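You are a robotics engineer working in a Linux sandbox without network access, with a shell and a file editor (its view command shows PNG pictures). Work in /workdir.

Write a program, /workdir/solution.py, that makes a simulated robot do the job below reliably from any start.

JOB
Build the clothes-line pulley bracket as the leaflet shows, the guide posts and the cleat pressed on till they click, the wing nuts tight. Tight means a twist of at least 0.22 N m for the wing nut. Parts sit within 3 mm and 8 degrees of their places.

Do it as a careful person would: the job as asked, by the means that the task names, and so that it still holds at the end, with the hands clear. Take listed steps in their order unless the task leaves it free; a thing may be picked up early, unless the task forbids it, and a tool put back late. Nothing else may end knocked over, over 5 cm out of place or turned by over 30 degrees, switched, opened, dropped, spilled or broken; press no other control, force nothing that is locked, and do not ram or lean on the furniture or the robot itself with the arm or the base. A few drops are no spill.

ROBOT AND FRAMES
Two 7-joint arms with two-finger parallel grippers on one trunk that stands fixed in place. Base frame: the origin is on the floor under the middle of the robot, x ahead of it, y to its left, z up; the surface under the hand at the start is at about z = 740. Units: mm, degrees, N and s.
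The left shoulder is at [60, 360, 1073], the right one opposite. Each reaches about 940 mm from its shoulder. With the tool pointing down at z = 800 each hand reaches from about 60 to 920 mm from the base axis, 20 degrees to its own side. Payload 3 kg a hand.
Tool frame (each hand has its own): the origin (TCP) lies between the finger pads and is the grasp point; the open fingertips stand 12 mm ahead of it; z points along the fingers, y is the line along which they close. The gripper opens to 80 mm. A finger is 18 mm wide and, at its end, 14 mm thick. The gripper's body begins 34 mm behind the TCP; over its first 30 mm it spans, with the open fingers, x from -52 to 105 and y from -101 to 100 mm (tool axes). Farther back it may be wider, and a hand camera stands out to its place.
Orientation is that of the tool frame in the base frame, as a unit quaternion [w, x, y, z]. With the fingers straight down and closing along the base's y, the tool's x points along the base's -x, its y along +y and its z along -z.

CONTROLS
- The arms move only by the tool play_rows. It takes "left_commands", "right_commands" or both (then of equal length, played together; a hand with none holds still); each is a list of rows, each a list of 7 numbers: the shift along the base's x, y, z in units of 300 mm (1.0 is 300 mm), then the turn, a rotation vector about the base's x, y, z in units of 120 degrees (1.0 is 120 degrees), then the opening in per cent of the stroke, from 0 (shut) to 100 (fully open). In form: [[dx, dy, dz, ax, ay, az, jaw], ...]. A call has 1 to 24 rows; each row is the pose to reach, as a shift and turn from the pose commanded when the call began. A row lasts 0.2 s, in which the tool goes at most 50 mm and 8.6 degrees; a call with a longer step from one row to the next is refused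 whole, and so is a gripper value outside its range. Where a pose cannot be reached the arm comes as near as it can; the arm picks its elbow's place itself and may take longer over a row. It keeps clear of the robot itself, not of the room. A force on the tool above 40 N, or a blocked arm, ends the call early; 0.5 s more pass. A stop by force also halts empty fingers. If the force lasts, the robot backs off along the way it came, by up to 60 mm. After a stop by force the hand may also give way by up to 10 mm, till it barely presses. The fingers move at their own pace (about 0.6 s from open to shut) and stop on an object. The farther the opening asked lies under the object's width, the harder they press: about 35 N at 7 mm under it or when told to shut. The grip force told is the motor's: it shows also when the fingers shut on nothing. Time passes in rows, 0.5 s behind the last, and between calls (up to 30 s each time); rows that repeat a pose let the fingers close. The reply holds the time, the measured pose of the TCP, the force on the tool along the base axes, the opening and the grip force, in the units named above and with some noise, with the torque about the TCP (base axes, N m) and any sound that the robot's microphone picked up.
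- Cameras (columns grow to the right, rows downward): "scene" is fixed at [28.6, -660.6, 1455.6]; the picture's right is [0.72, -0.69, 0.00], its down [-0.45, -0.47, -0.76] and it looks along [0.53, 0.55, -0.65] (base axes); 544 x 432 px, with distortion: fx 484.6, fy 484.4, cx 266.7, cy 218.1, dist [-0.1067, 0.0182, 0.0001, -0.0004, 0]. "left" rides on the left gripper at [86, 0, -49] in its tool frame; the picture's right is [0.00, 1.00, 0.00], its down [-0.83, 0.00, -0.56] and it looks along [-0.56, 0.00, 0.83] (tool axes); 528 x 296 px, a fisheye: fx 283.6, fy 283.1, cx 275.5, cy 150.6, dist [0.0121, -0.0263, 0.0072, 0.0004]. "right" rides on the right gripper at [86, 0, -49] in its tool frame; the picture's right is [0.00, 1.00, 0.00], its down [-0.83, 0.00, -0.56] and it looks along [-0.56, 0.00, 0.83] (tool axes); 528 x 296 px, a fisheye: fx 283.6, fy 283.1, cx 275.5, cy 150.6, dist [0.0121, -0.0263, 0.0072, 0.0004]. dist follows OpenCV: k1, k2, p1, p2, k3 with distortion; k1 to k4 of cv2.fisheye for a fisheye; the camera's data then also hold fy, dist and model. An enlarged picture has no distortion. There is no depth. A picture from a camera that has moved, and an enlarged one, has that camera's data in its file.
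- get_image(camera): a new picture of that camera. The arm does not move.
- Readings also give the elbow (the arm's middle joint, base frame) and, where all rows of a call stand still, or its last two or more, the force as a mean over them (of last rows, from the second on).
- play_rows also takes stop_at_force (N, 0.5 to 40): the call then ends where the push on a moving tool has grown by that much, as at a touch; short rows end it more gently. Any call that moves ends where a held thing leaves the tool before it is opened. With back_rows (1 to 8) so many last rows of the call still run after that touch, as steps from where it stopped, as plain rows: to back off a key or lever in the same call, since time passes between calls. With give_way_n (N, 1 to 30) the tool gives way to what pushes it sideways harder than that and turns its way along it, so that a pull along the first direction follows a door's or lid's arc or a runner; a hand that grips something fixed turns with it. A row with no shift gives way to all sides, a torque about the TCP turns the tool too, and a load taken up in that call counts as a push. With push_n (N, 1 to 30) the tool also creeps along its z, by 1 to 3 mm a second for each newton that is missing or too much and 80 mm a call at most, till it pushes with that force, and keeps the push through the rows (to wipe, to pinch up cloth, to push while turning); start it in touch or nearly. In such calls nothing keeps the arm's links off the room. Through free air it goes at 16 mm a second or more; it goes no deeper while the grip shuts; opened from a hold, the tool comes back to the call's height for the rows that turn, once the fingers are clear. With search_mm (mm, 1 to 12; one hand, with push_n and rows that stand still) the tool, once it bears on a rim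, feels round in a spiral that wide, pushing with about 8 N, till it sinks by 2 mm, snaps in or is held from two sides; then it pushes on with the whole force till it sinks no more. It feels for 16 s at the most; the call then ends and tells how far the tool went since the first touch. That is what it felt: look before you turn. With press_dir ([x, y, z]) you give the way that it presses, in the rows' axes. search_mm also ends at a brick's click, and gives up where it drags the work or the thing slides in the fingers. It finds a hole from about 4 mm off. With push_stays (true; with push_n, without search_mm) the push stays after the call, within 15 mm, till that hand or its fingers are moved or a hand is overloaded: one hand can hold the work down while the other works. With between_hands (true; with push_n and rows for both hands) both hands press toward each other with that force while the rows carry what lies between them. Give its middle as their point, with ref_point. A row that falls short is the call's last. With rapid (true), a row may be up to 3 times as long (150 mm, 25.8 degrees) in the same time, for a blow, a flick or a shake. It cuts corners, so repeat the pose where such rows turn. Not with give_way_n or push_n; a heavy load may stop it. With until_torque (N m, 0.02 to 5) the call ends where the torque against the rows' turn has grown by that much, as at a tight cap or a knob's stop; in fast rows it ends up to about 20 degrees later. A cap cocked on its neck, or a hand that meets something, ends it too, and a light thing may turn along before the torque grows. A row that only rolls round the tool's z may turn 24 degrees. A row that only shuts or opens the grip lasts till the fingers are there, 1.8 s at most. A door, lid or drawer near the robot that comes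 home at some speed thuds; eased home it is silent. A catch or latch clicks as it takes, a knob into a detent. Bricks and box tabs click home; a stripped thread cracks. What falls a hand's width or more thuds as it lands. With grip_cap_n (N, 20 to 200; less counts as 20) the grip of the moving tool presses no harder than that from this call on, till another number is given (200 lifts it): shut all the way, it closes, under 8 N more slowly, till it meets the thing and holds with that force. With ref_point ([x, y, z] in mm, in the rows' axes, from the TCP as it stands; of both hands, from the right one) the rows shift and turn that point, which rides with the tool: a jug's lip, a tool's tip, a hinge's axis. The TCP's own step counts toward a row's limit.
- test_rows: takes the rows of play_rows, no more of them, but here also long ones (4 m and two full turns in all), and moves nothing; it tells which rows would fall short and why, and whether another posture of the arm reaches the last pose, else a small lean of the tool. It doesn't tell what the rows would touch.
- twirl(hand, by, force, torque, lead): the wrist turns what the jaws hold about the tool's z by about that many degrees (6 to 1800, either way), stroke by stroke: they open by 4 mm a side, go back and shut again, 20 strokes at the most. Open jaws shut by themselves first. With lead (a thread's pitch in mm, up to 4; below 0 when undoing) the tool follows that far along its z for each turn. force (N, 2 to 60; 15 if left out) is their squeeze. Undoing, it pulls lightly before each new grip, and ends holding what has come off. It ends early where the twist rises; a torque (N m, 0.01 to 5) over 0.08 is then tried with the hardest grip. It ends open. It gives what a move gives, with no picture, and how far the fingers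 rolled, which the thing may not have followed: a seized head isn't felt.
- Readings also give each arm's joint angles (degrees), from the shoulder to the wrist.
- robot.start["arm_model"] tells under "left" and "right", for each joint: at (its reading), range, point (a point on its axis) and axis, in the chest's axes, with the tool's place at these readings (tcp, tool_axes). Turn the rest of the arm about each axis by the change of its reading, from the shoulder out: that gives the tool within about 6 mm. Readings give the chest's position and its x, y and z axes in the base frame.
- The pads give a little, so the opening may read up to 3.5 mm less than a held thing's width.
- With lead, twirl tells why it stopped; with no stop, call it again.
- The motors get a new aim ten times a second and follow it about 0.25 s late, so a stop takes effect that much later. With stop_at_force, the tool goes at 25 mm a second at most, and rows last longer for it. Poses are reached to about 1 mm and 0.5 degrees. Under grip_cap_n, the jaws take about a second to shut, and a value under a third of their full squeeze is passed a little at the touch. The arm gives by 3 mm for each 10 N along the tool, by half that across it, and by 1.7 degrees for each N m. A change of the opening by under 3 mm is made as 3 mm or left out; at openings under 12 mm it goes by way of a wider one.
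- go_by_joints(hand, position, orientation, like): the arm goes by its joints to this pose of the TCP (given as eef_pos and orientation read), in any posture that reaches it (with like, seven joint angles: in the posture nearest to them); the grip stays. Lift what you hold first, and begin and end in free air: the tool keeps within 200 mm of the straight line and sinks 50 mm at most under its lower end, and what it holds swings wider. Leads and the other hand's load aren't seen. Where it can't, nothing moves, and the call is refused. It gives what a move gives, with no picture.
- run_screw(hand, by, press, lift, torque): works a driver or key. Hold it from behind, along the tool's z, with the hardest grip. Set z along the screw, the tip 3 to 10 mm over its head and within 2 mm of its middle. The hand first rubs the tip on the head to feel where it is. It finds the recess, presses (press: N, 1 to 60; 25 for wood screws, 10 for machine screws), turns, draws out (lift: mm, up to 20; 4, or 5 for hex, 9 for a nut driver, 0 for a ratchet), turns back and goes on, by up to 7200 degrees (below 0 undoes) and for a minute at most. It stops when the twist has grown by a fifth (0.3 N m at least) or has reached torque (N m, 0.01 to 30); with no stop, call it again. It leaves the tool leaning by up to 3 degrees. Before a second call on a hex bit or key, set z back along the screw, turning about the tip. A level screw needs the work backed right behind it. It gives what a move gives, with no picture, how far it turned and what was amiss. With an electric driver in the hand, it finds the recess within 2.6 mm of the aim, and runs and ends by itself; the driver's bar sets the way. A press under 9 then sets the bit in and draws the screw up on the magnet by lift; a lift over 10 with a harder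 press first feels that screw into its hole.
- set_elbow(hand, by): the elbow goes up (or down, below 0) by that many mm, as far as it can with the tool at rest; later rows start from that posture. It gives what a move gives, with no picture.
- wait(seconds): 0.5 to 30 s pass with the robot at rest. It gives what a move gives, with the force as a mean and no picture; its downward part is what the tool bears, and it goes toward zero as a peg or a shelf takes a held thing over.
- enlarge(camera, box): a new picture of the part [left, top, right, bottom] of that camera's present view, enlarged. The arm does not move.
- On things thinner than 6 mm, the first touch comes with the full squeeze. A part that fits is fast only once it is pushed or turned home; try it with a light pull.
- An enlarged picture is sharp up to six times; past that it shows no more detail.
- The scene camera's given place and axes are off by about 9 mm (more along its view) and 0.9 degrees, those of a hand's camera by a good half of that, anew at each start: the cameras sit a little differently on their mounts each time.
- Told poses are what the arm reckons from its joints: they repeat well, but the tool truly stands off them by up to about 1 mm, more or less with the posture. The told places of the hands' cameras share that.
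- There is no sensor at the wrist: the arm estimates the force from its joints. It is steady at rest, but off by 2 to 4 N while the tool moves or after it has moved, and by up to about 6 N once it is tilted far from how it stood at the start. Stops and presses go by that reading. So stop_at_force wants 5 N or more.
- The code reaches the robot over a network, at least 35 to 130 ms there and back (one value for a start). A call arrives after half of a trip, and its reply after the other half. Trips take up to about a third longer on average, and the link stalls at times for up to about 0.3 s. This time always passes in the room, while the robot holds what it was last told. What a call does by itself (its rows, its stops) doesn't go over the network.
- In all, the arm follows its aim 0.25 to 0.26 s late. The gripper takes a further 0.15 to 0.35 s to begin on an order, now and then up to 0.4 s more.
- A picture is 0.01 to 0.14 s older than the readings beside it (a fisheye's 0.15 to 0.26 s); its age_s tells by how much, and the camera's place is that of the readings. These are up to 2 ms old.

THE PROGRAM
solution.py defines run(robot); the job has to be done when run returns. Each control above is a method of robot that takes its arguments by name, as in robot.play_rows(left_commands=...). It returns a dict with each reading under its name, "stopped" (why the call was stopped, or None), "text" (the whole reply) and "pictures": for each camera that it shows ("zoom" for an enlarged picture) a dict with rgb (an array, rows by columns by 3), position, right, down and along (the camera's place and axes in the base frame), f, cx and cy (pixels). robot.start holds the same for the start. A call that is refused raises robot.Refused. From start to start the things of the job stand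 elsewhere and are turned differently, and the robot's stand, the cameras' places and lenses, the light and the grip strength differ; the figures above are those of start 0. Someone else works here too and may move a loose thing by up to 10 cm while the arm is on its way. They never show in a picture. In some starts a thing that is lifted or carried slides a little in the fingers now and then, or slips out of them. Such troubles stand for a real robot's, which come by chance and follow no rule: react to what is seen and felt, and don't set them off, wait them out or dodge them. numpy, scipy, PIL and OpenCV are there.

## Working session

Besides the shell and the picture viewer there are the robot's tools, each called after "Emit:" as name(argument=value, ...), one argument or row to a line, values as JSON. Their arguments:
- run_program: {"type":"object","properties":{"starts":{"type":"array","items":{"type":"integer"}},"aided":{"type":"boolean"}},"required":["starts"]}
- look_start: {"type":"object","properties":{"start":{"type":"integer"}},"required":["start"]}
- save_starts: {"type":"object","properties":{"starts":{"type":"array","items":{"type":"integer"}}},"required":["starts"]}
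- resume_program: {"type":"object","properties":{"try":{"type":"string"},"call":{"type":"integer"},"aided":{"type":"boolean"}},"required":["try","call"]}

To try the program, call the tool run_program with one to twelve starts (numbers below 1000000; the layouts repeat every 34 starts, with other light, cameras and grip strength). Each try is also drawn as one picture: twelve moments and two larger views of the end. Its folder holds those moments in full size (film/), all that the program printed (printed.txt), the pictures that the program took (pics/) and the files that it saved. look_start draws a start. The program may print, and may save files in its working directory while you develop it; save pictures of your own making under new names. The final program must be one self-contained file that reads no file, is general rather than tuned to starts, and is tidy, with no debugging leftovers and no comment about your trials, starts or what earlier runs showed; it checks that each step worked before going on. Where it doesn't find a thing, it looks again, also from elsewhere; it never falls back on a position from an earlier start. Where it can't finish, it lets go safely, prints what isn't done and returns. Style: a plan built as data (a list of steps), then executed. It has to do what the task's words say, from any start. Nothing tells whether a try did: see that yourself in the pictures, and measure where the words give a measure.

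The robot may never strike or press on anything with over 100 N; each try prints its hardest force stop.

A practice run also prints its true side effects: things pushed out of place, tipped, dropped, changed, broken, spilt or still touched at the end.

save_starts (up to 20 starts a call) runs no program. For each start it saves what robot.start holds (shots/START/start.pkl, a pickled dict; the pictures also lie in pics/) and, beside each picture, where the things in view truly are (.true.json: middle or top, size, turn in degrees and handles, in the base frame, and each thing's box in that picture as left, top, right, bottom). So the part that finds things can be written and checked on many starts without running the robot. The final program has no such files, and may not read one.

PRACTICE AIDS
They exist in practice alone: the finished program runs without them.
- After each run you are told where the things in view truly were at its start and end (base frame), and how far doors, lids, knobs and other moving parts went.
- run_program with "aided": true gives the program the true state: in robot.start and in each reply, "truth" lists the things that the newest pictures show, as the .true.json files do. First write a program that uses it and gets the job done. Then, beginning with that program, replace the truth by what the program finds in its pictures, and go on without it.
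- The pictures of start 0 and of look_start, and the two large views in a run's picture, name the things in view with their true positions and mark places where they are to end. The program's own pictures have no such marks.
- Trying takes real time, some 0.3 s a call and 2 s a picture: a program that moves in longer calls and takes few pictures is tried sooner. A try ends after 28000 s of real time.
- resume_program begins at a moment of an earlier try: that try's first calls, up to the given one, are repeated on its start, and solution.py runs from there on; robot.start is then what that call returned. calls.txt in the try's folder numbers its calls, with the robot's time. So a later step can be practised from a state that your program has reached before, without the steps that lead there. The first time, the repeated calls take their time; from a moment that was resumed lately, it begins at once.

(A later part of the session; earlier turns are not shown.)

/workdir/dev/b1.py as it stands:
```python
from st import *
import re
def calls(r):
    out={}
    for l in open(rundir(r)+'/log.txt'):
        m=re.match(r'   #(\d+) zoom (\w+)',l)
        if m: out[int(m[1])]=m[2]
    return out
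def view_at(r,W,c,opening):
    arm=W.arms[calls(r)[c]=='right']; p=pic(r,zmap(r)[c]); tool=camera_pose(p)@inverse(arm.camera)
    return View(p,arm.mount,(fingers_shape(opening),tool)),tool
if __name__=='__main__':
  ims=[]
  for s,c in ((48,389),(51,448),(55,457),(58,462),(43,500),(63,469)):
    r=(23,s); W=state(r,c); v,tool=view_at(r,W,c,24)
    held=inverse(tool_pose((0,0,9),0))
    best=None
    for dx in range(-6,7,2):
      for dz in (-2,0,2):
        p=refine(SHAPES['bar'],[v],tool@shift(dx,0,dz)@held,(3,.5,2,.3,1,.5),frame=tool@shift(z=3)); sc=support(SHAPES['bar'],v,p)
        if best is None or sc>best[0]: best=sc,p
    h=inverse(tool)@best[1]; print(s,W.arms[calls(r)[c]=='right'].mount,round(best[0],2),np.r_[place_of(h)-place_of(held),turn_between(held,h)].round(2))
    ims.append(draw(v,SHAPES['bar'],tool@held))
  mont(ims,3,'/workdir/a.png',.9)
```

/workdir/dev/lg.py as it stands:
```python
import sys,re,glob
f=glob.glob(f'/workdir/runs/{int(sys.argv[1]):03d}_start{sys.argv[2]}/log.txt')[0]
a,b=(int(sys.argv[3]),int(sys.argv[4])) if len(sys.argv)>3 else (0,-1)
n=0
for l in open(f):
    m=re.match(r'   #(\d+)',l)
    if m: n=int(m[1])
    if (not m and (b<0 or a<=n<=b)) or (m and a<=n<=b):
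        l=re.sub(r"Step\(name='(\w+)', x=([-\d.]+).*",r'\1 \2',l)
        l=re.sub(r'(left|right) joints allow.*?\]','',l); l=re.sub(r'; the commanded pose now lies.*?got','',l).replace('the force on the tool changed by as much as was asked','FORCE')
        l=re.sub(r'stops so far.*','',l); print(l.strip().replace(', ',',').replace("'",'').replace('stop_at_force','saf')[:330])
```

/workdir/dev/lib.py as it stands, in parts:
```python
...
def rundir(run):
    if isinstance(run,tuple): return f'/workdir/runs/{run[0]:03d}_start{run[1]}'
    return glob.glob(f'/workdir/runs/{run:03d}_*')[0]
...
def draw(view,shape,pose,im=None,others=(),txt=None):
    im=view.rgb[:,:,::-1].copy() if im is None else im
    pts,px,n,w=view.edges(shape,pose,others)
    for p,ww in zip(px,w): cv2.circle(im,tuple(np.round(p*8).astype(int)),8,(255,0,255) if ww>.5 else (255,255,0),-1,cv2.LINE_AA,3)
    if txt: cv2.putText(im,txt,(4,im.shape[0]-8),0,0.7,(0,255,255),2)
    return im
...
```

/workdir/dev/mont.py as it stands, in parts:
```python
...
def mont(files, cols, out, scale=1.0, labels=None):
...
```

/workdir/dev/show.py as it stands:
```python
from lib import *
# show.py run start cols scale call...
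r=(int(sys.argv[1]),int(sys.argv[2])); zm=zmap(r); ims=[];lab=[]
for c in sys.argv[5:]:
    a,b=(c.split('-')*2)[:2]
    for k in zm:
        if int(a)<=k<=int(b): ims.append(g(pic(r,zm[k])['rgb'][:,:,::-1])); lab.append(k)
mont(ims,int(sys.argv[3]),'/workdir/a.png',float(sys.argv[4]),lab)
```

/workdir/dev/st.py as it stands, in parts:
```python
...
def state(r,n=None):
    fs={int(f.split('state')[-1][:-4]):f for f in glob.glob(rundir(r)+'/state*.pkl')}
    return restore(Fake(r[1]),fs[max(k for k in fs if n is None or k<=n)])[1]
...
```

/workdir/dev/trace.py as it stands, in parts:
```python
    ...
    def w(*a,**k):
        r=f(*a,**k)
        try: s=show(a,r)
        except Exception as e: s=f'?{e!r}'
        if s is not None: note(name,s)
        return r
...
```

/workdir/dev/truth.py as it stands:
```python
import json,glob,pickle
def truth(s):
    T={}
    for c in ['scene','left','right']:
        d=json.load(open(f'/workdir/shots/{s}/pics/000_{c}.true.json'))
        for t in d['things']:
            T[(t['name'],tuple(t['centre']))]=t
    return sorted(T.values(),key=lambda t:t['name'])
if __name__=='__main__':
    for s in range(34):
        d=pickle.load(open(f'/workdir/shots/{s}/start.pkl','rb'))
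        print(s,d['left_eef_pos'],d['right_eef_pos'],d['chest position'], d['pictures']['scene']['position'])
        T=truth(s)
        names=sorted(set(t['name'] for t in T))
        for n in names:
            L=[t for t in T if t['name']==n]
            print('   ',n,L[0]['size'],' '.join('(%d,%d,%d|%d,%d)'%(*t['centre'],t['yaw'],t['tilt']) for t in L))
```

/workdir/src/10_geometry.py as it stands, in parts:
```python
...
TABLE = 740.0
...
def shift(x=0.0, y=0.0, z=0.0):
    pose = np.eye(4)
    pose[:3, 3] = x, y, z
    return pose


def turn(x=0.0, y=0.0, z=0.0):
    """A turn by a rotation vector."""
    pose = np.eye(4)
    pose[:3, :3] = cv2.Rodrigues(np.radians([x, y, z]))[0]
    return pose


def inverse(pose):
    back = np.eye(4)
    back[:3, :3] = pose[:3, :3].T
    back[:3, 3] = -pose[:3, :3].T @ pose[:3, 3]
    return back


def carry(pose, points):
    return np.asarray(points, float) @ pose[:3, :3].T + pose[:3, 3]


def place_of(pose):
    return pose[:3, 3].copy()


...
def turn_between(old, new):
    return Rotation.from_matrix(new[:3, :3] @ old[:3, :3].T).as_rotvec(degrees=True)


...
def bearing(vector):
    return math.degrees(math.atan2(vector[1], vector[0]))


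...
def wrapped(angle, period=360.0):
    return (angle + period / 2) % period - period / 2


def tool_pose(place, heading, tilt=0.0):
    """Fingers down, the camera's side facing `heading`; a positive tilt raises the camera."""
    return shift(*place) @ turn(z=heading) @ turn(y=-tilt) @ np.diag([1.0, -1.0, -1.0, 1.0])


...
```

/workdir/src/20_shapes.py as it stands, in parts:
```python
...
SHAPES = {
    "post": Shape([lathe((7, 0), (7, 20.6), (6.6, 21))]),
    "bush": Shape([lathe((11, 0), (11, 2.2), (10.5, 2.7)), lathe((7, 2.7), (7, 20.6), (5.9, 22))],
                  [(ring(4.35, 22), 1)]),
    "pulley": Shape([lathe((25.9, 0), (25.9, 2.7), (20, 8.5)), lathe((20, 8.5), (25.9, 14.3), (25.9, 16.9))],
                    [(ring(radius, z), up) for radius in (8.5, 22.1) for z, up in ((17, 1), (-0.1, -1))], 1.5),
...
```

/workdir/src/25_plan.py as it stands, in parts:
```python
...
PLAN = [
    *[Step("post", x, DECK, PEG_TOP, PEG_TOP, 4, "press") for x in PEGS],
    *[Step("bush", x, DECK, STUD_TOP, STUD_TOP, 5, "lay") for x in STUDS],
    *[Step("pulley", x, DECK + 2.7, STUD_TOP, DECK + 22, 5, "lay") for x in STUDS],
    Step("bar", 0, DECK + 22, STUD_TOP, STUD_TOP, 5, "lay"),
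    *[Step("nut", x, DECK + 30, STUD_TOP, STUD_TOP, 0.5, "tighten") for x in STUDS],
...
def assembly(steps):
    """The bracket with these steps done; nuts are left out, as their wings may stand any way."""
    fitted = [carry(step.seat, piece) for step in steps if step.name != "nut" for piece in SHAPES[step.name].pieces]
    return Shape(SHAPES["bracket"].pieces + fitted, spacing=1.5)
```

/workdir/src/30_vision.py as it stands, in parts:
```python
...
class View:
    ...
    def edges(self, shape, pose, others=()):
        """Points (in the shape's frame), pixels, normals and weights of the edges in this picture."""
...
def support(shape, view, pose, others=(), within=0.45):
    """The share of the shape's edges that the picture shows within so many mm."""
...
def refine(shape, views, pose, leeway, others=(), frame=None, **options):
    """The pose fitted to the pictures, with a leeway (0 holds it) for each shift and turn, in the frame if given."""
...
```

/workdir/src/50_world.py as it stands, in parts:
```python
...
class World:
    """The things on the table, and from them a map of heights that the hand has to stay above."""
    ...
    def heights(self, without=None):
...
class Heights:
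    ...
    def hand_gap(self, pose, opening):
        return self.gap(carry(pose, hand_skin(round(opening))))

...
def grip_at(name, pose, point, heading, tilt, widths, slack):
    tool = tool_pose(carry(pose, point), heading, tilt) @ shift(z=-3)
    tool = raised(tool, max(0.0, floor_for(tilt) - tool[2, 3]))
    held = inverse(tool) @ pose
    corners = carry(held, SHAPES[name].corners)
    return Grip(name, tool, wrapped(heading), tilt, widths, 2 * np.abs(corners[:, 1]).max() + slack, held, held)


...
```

```bash
cd /workdir/dev; python3 lg.py 23 38 58 81 | grep -v zoom | cut -c1-190; python3 show.py 23 38 4 0.6 58-81
```

```text
#58 77.4 r go_b  p=[591.0,80.4,890.2] F=[0.5,-1.1,-0.4] M=0.0 w=13.1 g=44.3
in_hand post 0.93 [-1.0,0.2,-1.7,0.0,-5.0,-0.0]
measure_bracket (594.1,-0.9,739.9|yaw-89.7 lean0.1 to56)
#61 79.2 r play3  p=[593.9,79.2,801.7] F=[0.2,-0.3,0.1] M=-0.01 w=13.1 g=43.7
measure_bracket (593.9,-0.4,740.1|yaw-89.8 lean0.1 to65)
#63 80.5 r play2  p=[593.6,80.0,798.3] F=[0.8,0.3,0.6] M=0.07 w=13.1 g=44.5
in_hand post 0.91 [-1.5,0.1,-1.5,-0.0,-5.8,-0.0]
#65 83.5 r play10 {saf: 7} p=[593.8,79.2,778.6] F=[1.1,0.1,1.0] M=0.01 w=13.1 g=43.9 stopped in row 10 (right hand): FORCE
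insert foot above seat 3.2
#66 84.6 r play1  p=[593.7,79.4,778.6] F=[-0.4,-0.8,1.7] M=0.06 w=29.1 g=0.0
#67 85.8 r play3  p=[593.6,79.1,833.4] F=[0.5,-1.2,-1.5] M=-0.05 w=29.1 g=0.0
measure_bracket (594.3,-0.7,740.4|yaw-89.8 lean0.2 to60)
seated post 1.00 [-0.1,0.1,1.4,0.0,0.0,0.0]
#70 87.2 r play1  p=[593.7,79.2,833.5] F=[0.4,-1.3,-1.6] M=-0.06 w=0.0 g=32.6
#71 88.3 r play2  p=[593.7,79.9,802.0] F=[1.9,-2.0,-0.5] M=-0.2 w=0.0 g=32.9
#72 90.2 r play6 {saf: 7.0} p=[593.9,80.8,794.7] F=[3.0,-0.3,1.1] M=-0.2 w=0.0 g=32.9 stopped in row 6 (right hand): FORCE
#73 91.9 r play6  p=[595.4,81.4,794.1] F=[0.8,-0.3,8.7] M=-0.07 w=0.0 g=32.6
#74 93.7 r play6  p=[595.4,81.6,793.8] F=[-2.5,-3.9,18.8] M=-0.07 w=0.0 g=33.0
#75 95.2 r play5  p=[595.4,81.6,793.8] F=[-5.8,-7.0,26.6] M=-0.06 w=0.0 g=33.2
#76 96.6 r play4  p=[595.4,81.6,793.7] F=[-8.2,-9.1,32.6] M=-0.05 w=0.0 g=33.6
#77 97.8 r play4  p=[596.9,82.8,794.3] F=[2.1,-0.2,4.0] M=-0.08 w=0.0 g=0.1 stopped in row 4 (right hand): the force on the tool passed its limit at 41 N (the readings are from after the sto
#78 98.7 r play1  p=[592.8,78.4,837.5] F=[1.1,-0.6,-1.1] M=-0.02 w=0.0 g=0.2
#79 100.2 r play1  p=[592.8,78.3,837.8] F=[1.3,-0.9,-1.3] M=-0.09 w=59.5 g=0.0
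measure_bracket (593.9,-0.5,740.4|yaw-89.7 lean0.2 to53)
seated post 1.00 [-0.1,0.0,1.2,0.0,0.0,0.0]
TROUBLE 81 the post has not clicked home
```

View /workdir/a.png

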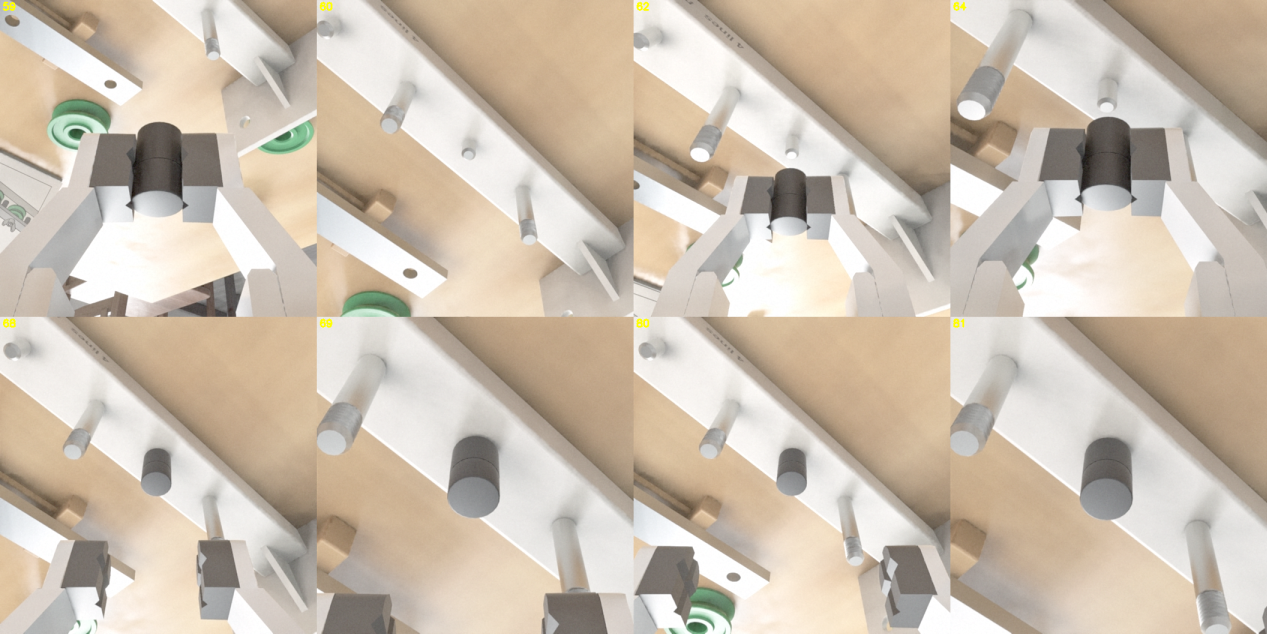

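```bash
cd /workdir/dev; python3 - <<'E'
import re,glob
for f in sorted(glob.glob('/workdir/runs/02[03]_*/log.txt')+glob.glob('/workdir/runs/012_*/log.txt')):
    L=[l for l in open(f) if l.startswith('   #')]; out=[]
    for i,l in enumerate(L):
        if re.search('heard: .*(snap|click)',l) or 'passed its limit' in l:
            F=re.search(r'F=(\[.*?\])',L[i-1]); G=re.search(r'F=(\[.*?\])',l)
            out.append((F and '%.0f'%eval(F[1])[2] or '')+'>'+('L'+re.search(r'limit at (\d+)',l)[1] if 'limit' in l else '%.0f'%eval(G[1])[2])+('c' if 'heard' in l else ''))
    print(f.split('/')[-2],out)
E
python3 lg.py 23 38 98 112 | grep -v zoom | cut -c1-110; python3 show.py 23 43 3 0.7 445-448; python3 lg.py 23 43 | grep survey | sed -n '2,3p' | cut -c1-600
```

```text
012_start0 ['22>25c', '20>27c', '23>L40c']
012_start12 ['25>32c', '29>31c', '12>18c']
012_start15 []
012_start3 ['28>32c', '22>27c', '14>24c']
020_start0 ['15>22c']
023_start35 []
023_start38 ['33>L41', '30>35c', '29>32c', '35>L41', '29>31c']
023_start40 ['16>23c', '22>27c', '-2>12c']
023_start43 ['15>19c', '24>27c', '15>L40c']
023_start45 ['12>20c', '19>25c', '12>19c']
023_start48 ['31>35c', '1>1c', '2>1c']
023_start51 ['20>25c', '10>20c', '21>26c']
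023_start55 ['13>19c', '20>L40c', '12>17c']
023_start58 ['21>28c', '27>31c', '27>29c']
023_start62 ['22>28c', '9>19c', '21>26c']
023_start63 ['10>21c', '29>32c', '22>28c']
023_start66 ['13>20c', '14>21c', '12>19c']
survey (591.0,-0.1,740.0|yaw-89.7 lean0.2 to53) bar:1.00@681,-6/0 pulley:0.94@629,261/0 pulley:0.92@369,147/0 
STEP post -80.0 call 99 t 115.5
#100 124.3 l go_b  p=[329.4,519.7,1080.0] F=[-3.1,1.7,-0.5] M=-0.49 w=80.0 g=0.0
#101 127.6 r go_b  p=[590.7,80.3,889.7] F=[1.1,-2.1,0.0] M=0.03 w=79.5 g=0.0
measure_bracket (593.7,-1.1,740.4|yaw-89.8 lean0.2 to40)
seated post 1.00 [-0.2,0.2,0.9,0.0,0.0,0.0]
#104 129.7 r play1  p=[590.8,80.0,889.9] F=[1.0,-1.9,-0.1] M=0.04 w=0.0 g=33.7
#105 130.8 r play3  p=[593.3,79.1,801.3] F=[1.0,-0.5,0.1] M=0.03 w=0.0 g=34.4
#106 132.4 r play6 {saf: 7.0} p=[593.5,79.0,794.2] F=[0.8,0.0,0.8] M=-0.01 w=0.0 g=33.7 stopped in row 5 (righ
#107 134.1 r play6  p=[593.8,79.3,794.0] F=[-1.5,-2.5,11.4] M=-0.03 w=0.0 g=34.0
#108 135.9 r play6  p=[593.9,79.4,793.9] F=[-4.2,-5.1,18.9] M=-0.02 w=0.0 g=34.7
#109 137.4 r play5  p=[594.0,79.5,793.8] F=[-7.6,-8.0,28.8] M=-0.01 w=0.0 g=33.9
#110 138.8 r play4  p=[594.4,79.6,793.8] F=[-8.0,-8.6,30.4] M=-0.01 w=0.0 g=34.4
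#111 140.1 r play4  p=[594.1,79.6,792.5] F=[-11.0,-10.8,35.0] M=0.04 w=0.0 g=34.0  heard: snap
#112 141.1 r play2  p=[593.0,78.5,837.2] F=[2.1,-1.3,-0.6] M=0.01 w=0.0 g=33.8
survey (439.7,136.7,740.0|yaw121.7 lean0.2 to63) bar:1.00@669,23/0 pulley:0.93@643,322/0 cleat:0.92@532,-200/90 pulley:0.91@452,410/0 nut:0.88@463,-260/90 pulley:0.86@731,262/0 bush:0.85@754,-210/0 bush:0.80@399,-59/101 pulley:0.78@887,340/0 nut:0.78@709,-306/90 bush:0.78@643,-224/0 bush:0.76@764,-94/101 nut:0.73@752,-7/90 nut:0
survey (440.6,135.6,740.0|yaw121.7 lean0.1 to38) bar:1.00@670,22/0 cleat:0.90@532,-200/90 nut:0.86@462,-260/90 nut:0.84@709,-306/90 nut:0.80@756,182/90 nut:0.75@755,-7/90 post:0.66@726,-548/90 post:0.62@514,-693/90 post:0.59@665,-712/90 nut:0.50@572,-711/0
```

View /workdir/a.png

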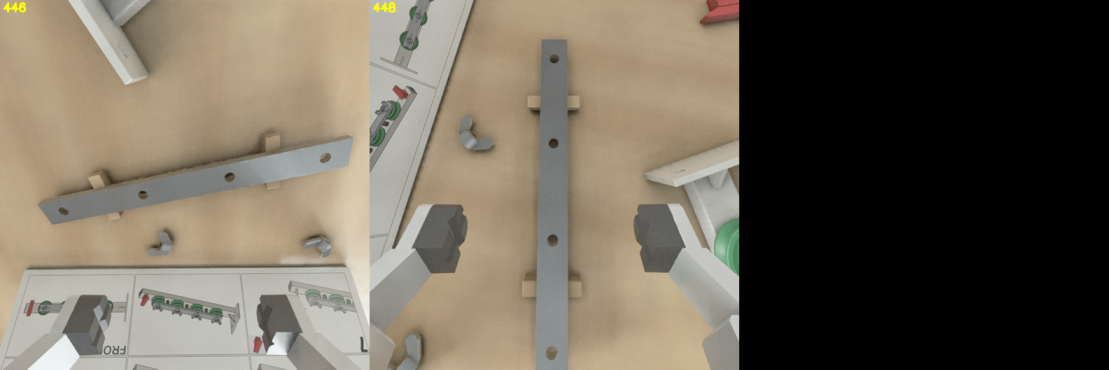

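```bash
cd /workdir/dev; cat > b7.py <<'E'
from b1 import *
ims=[]
for s,c in ((48,387),(51,446),(55,455),(58,460),(43,498),(63,467)):
    r=(23,s); W=state(r,c); w=W.world
    line=re.search(r'#%d zoom \w+\nmeasure_bracket \((.*?),(.*?),(.*?)\|yaw(\S+)'%c,open(rundir(r)+'/log.txt').read())
    B=shift(*map(float,line.groups()[:3]))@turn(z=float(line[4]))
    v2,tool2=view_at(r,W,c+2,24); held=inverse(tool_pose((0,0,9),0))
    fits=[refine(SHAPES['bar'],[v2],tool2@shift(dx,0,dz)@held,(3,.5,2,.3,1,.5),frame=tool2@shift(z=3)) for dx in (-2,0,2) for dz in (0,3,6)]
    held=inverse(tool2)@max(fits,key=lambda p:support(SHAPES['bar'],v2,p))
    firm=assembly(tuple(st for st in w.fitted if st.finish=='press'))
    for cc in (c-2,c):
        v,tool=view_at(r,W,cc,24)
        oth=[(SHAPES['bar'],tool@held)]+[(SHAPES[st.name],B@p) for st,p in w.fitted.items() if st.finish!='press']
        F=refine(firm,[v],B,(2,2,.7,.1,.1,1),oth,reaches=(1.5,1,.6,.4,.3))
        d=inverse(B)@F; print(s,cc,'sup %.2f -> %.2f'%(support(firm,v,B,oth),support(firm,v,F,oth)),place_of(d),round(bearing(d[:3,0]),2),len(v.edges(firm,F,oth)[0]))
    ims.append(draw(v,firm,F,others=oth))
mont(ims,3,'/workdir/a.png',.9)
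E
python3 b7.py
```

```text
48 385 sup 0.77 -> 0.95 [ 0.16 -0.34 -0.25] 0.41 165
48 387 sup 0.78 -> 0.85 [-0.13 -0.13 -0.05] 0.28 173
51 444 sup 0.79 -> 0.91 [ 0.35 -0.03 -0.08] 0.1 109
51 446 sup 0.87 -> 0.92 [ 0.11 -0.04  0.18] 0.13 122
55 453 sup 0.53 -> 0.81 [-1.09  0.25 -0.2 ] 0.08 131
55 455 sup 0.78 -> 0.87 [0.   0.17 0.13] -0.01 132
58 458 sup 0.51 -> 0.95 [ 0.63  0.36 -0.05] -0.5 200
58 460 sup 0.73 -> 0.89 [ 0.38  0.35 -0.07] -0.24 133
43 496 sup 0.85 -> 0.92 [ 0.14  0.17 -0.27] -0.15 196
43 498 sup 0.74 -> 0.91 [-0.22 -0.36  0.02] -0.11 119
63 465 sup 0.72 -> 0.96 [-0.67 -0.1   0.13] 0.07 155
63 467 sup 0.74 -> 0.86 [-0.33 -0.05 -0.01] -0.07 127
```

View /workdir/a.png

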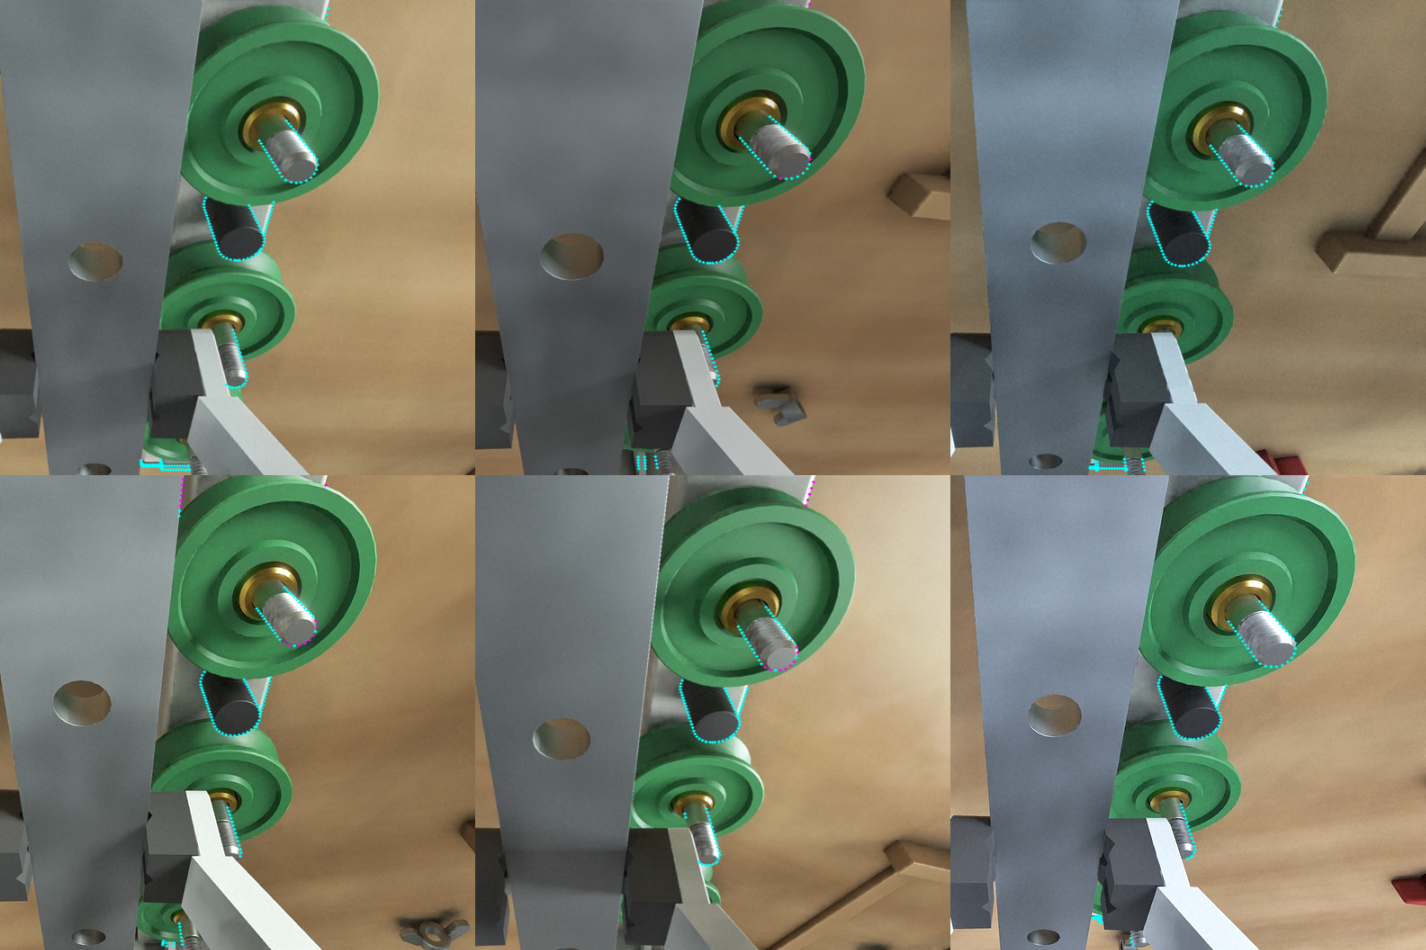

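```bash
cd /workdir/dev; cat > b8.py <<'E'
from b1 import *
from truth import truth
r=(23,63); W=state(r,390); v,tool=view_at(r,W,390,24); held=inverse(tool_pose((0,0,9),0))
best=max((refine(SHAPES['bar'],[v],tool@shift(dx,0,dz)@turn(y=l)@held,(3,.5,2,.3,3,.5),frame=tool@shift(z=3)) for dx in (-3,0,3) for dz in (0,3,6) for l in (-6,0,6)),key=lambda p:support(SHAPES['bar'],v,p))
h=inverse(tool)@best; print(support(SHAPES['bar'],v,best),np.r_[place_of(h)-place_of(held),turn_between(held,h)].round(2))
cv2.imwrite('/workdir/a.png',draw(v,SHAPES['bar'],best))
for s in range(34):
    T=truth(s); b=[t for t in T if 'bracket' in t['name']]; k=[t for t in T if 'keeper' in t['name']]
    if not b or not k: print(s,'?'); continue
    w=World(); w.bracket=shift(*b[0]['centre'][:2],TABLE)@turn(z=b[0]['yaw'])@shift(1); bar=shift(*k[0]['centre'][:2],754)@turn(z=k[0]['yaw'])
    w.fitted={st:st.seat for st in PLAN[:11]}; h=w.heights()
    out=[]
    for waist in (6,3):
        ok=[d for d in sorted(range(-48,49,4),key=abs) if any(h.hand_gap(grip_at('bar',bar,(d,0,waist),k[0]['yaw']+a,0,(0,0),15).pose,40)>=0 for a in (0,180))]
        out.append(ok[0] if ok else None)
    if any(o!=0 for o in out): print(s,out,carry(inverse(w.bracket),place_of(bar)).round(),wrapped(k[0]['yaw']-b[0]['yaw'],180))
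E
python3 b8.py
```

```text
0.9504809498652169 [-2.83 -0.38  0.48  0.   -0.08  0.01]
8 [-4, -4] [21. 98. 14.] -3.0
9 [-16, -20] [-215. -139.   14.] -18.0
19 [8, 8] [ 46. 105.  14.] 7.0
21 [4, 4] [-46. 108.  14.] -5.0
23 [-8, -8] [18. 97. 14.] 0.0
```

View /workdir/a.png

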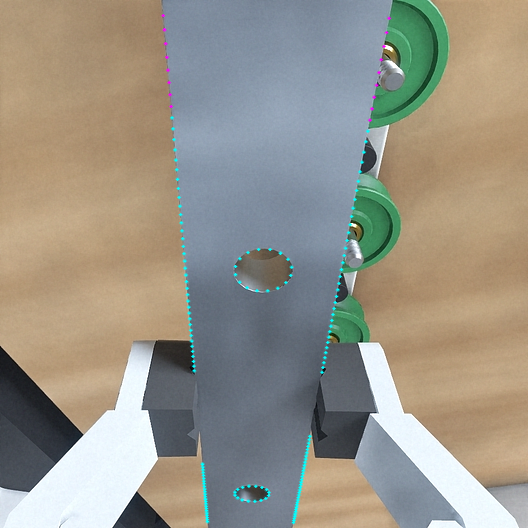

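```bash
cd /workdir/dev; python3 lg.py 23 55 | awk '/STEP nut -120/{f=1} f' | grep -E "^twist|firm_up|snug|run_down|seated|measure_bracket|STEP|TROUBLE" | sed -E 's/twist //; s/measure_bracket \((.*)\|yaw(\S+).*/B\2/; s/seated nut (\S+) \[[^,]*,[^,]*,([^,]*),[^,]*,[^,]*,(.*)\]/N(\1 h\2 a\3)/' | tr '\n' ' ' | sed -E 's/(firm_up \S+ lasting \S+|snug \S+|run_down \S+ \S+) /\1\n/g' | cut -c1-250 | head -44
```

```text
STEP nut -120.0 call 507 t 660.8 B-86.2 B-86.2 B-85.9 N(0.85 h6.3 a26.7) run_down 5 True
B-85.9 N(0.83 h4.3 a147.8) run_down 5 True
B-85.9 N(0.86 h1.4 a154.7) 0.04 0.14 -0.01 0.03 -0.04 0.06 -0.05 -0.05 0.05 0.04 -0.06 0.06 0.04 -0.10 0.01 0.00 -0.10 -0.01 snug False
B-85.9 N(0.83 h0.1 a139.4) -0.01 -0.05 -0.04 0.04 0.01 -0.00 0.06 0.13 0.04 0.05 0.08 0.29 0.33 0.43 0.43 snug True
B-85.9 N(0.74 h0.3 a4.7) 0.40 0.53 0.55 0.44 0.22 0.29 0.27 0.32 0.32 0.22 0.24 0.40 0.33 firm_up 26 lasting 0.33
B-86.1 N(0.86 h-0.0 a157.6) 0.12 0.63 0.75 0.72 0.94 0.63 0.81 0.76 firm_up 12 lasting 0.76
TROUBLE 721 the bracket is not where it was STEP nut -120.0 call 739 t 992.4 B-90.8 N(0.84 h0.3 a152.0) 0.83 snug True
B-90.8 N(0.83 h0.3 a151.7) 0.01 0.07 0.53 1.01 0.70 firm_up 26 lasting 0.70
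B-90.8 N(0.86 h0.0 a149.8) 0.00 0.10 0.57 1.05 0.64 firm_up 24 lasting 0.64
B-90.9 N(0.83 h-0.0 a147.9) -0.02 0.14 0.55 0.91 0.80 1.29 0.94 firm_up 22 lasting 0.94
B-93.4 N(0.86 h-0.2 a143.2) STEP nut -40.0 call 813 t 1100.8 B-93.1 B-93.0 B-93.3 N(0.91 h7.2 a5.4) run_down 5 True
B-93.2 N(0.92 h4.5 a127.2) run_down 5 True
B-93.0 N(0.91 h1.4 a134.1) -0.13 -0.13 -0.03 -0.10 -0.13 -0.05 -0.04 -0.14 0.05 0.12 -0.05 -0.04 -0.12 -0.06 -0.00 -0.01 -0.03 -0.06 snug False
B-93.0 N(0.89 h1.1 a122.5) -0.01 -0.04 -0.02 -0.10 0.03 -0.05 0.02 0.04 0.02 -0.14 0.03 0.20 0.30 0.35 0.49 0.54 snug True
B-93.0 N(0.84 h0.3 a163.9) -0.02 -0.05 0.26 0.43 0.49 0.55 0.69 0.55 0.55 0.78 0.83 0.89 0.49 firm_up 26 lasting 0.49
B-93.0 N(0.84 h0.6 a138.2) STEP nut 40.0 call 993 t 1341.8 B-93.2 B-93.1 B-93.4 N(0.88 h6.0 a22.2) run_down 5 True
B-93.0 N(0.88 h3.1 a142.1) run_down 3 True
B-92.4 N(0.80 h1.4 a148.6) 0.12 0.02 0.05 0.02 -0.04 0.07 0.15 0.09 0.11 0.05 -0.03 0.07 -0.01 0.07 0.06 0.04 0.05 0.03 snug False
B-91.8 N(0.82 h0.8 a132.0) 0.04 0.11 0.08 0.08 0.09 0.12 -0.00 0.05 0.01 0.09 0.12 -0.03 0.09 0.09 0.13 0.06 0.10 snug False
B-91.0 N(0.82 h0.2 a126.2) 0.08 0.05 -0.00 0.11 0.08 0.03 -0.01 -0.06 0.01 0.05 0.00 -0.04 -0.07 0.07 0.06 0.07 snug False
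B-90.2 N(0.89 h-0.3 a130.6) 0.01 -0.00 0.01 -0.07 -0.03 -0.16 0.05 -0.13 0.06 -0.00 0.23 0.31 0.33 0.51 0.61 snug True
B-91.1 N(0.77 h-0.3 a0.8) -0.06 0.22 0.41 0.58 0.57 0.66 0.77 0.72 0.66 0.78 0.89 0.81 0.56 firm_up 26 lasting 0.56
B-92.4 N(0.81 h-0.6 a157.4) STEP nut 120.0 call 1235 t 1659.0 TROUBLE 1246 the fingers did not get the nut STEP nut 120.0 call 1264 t 1695.8 TROUBLE 1281 no hand can take the nut STEP nut 120.0 call 1298 t 1799.5 TROUBLE 1301 no hand can take the nut
```

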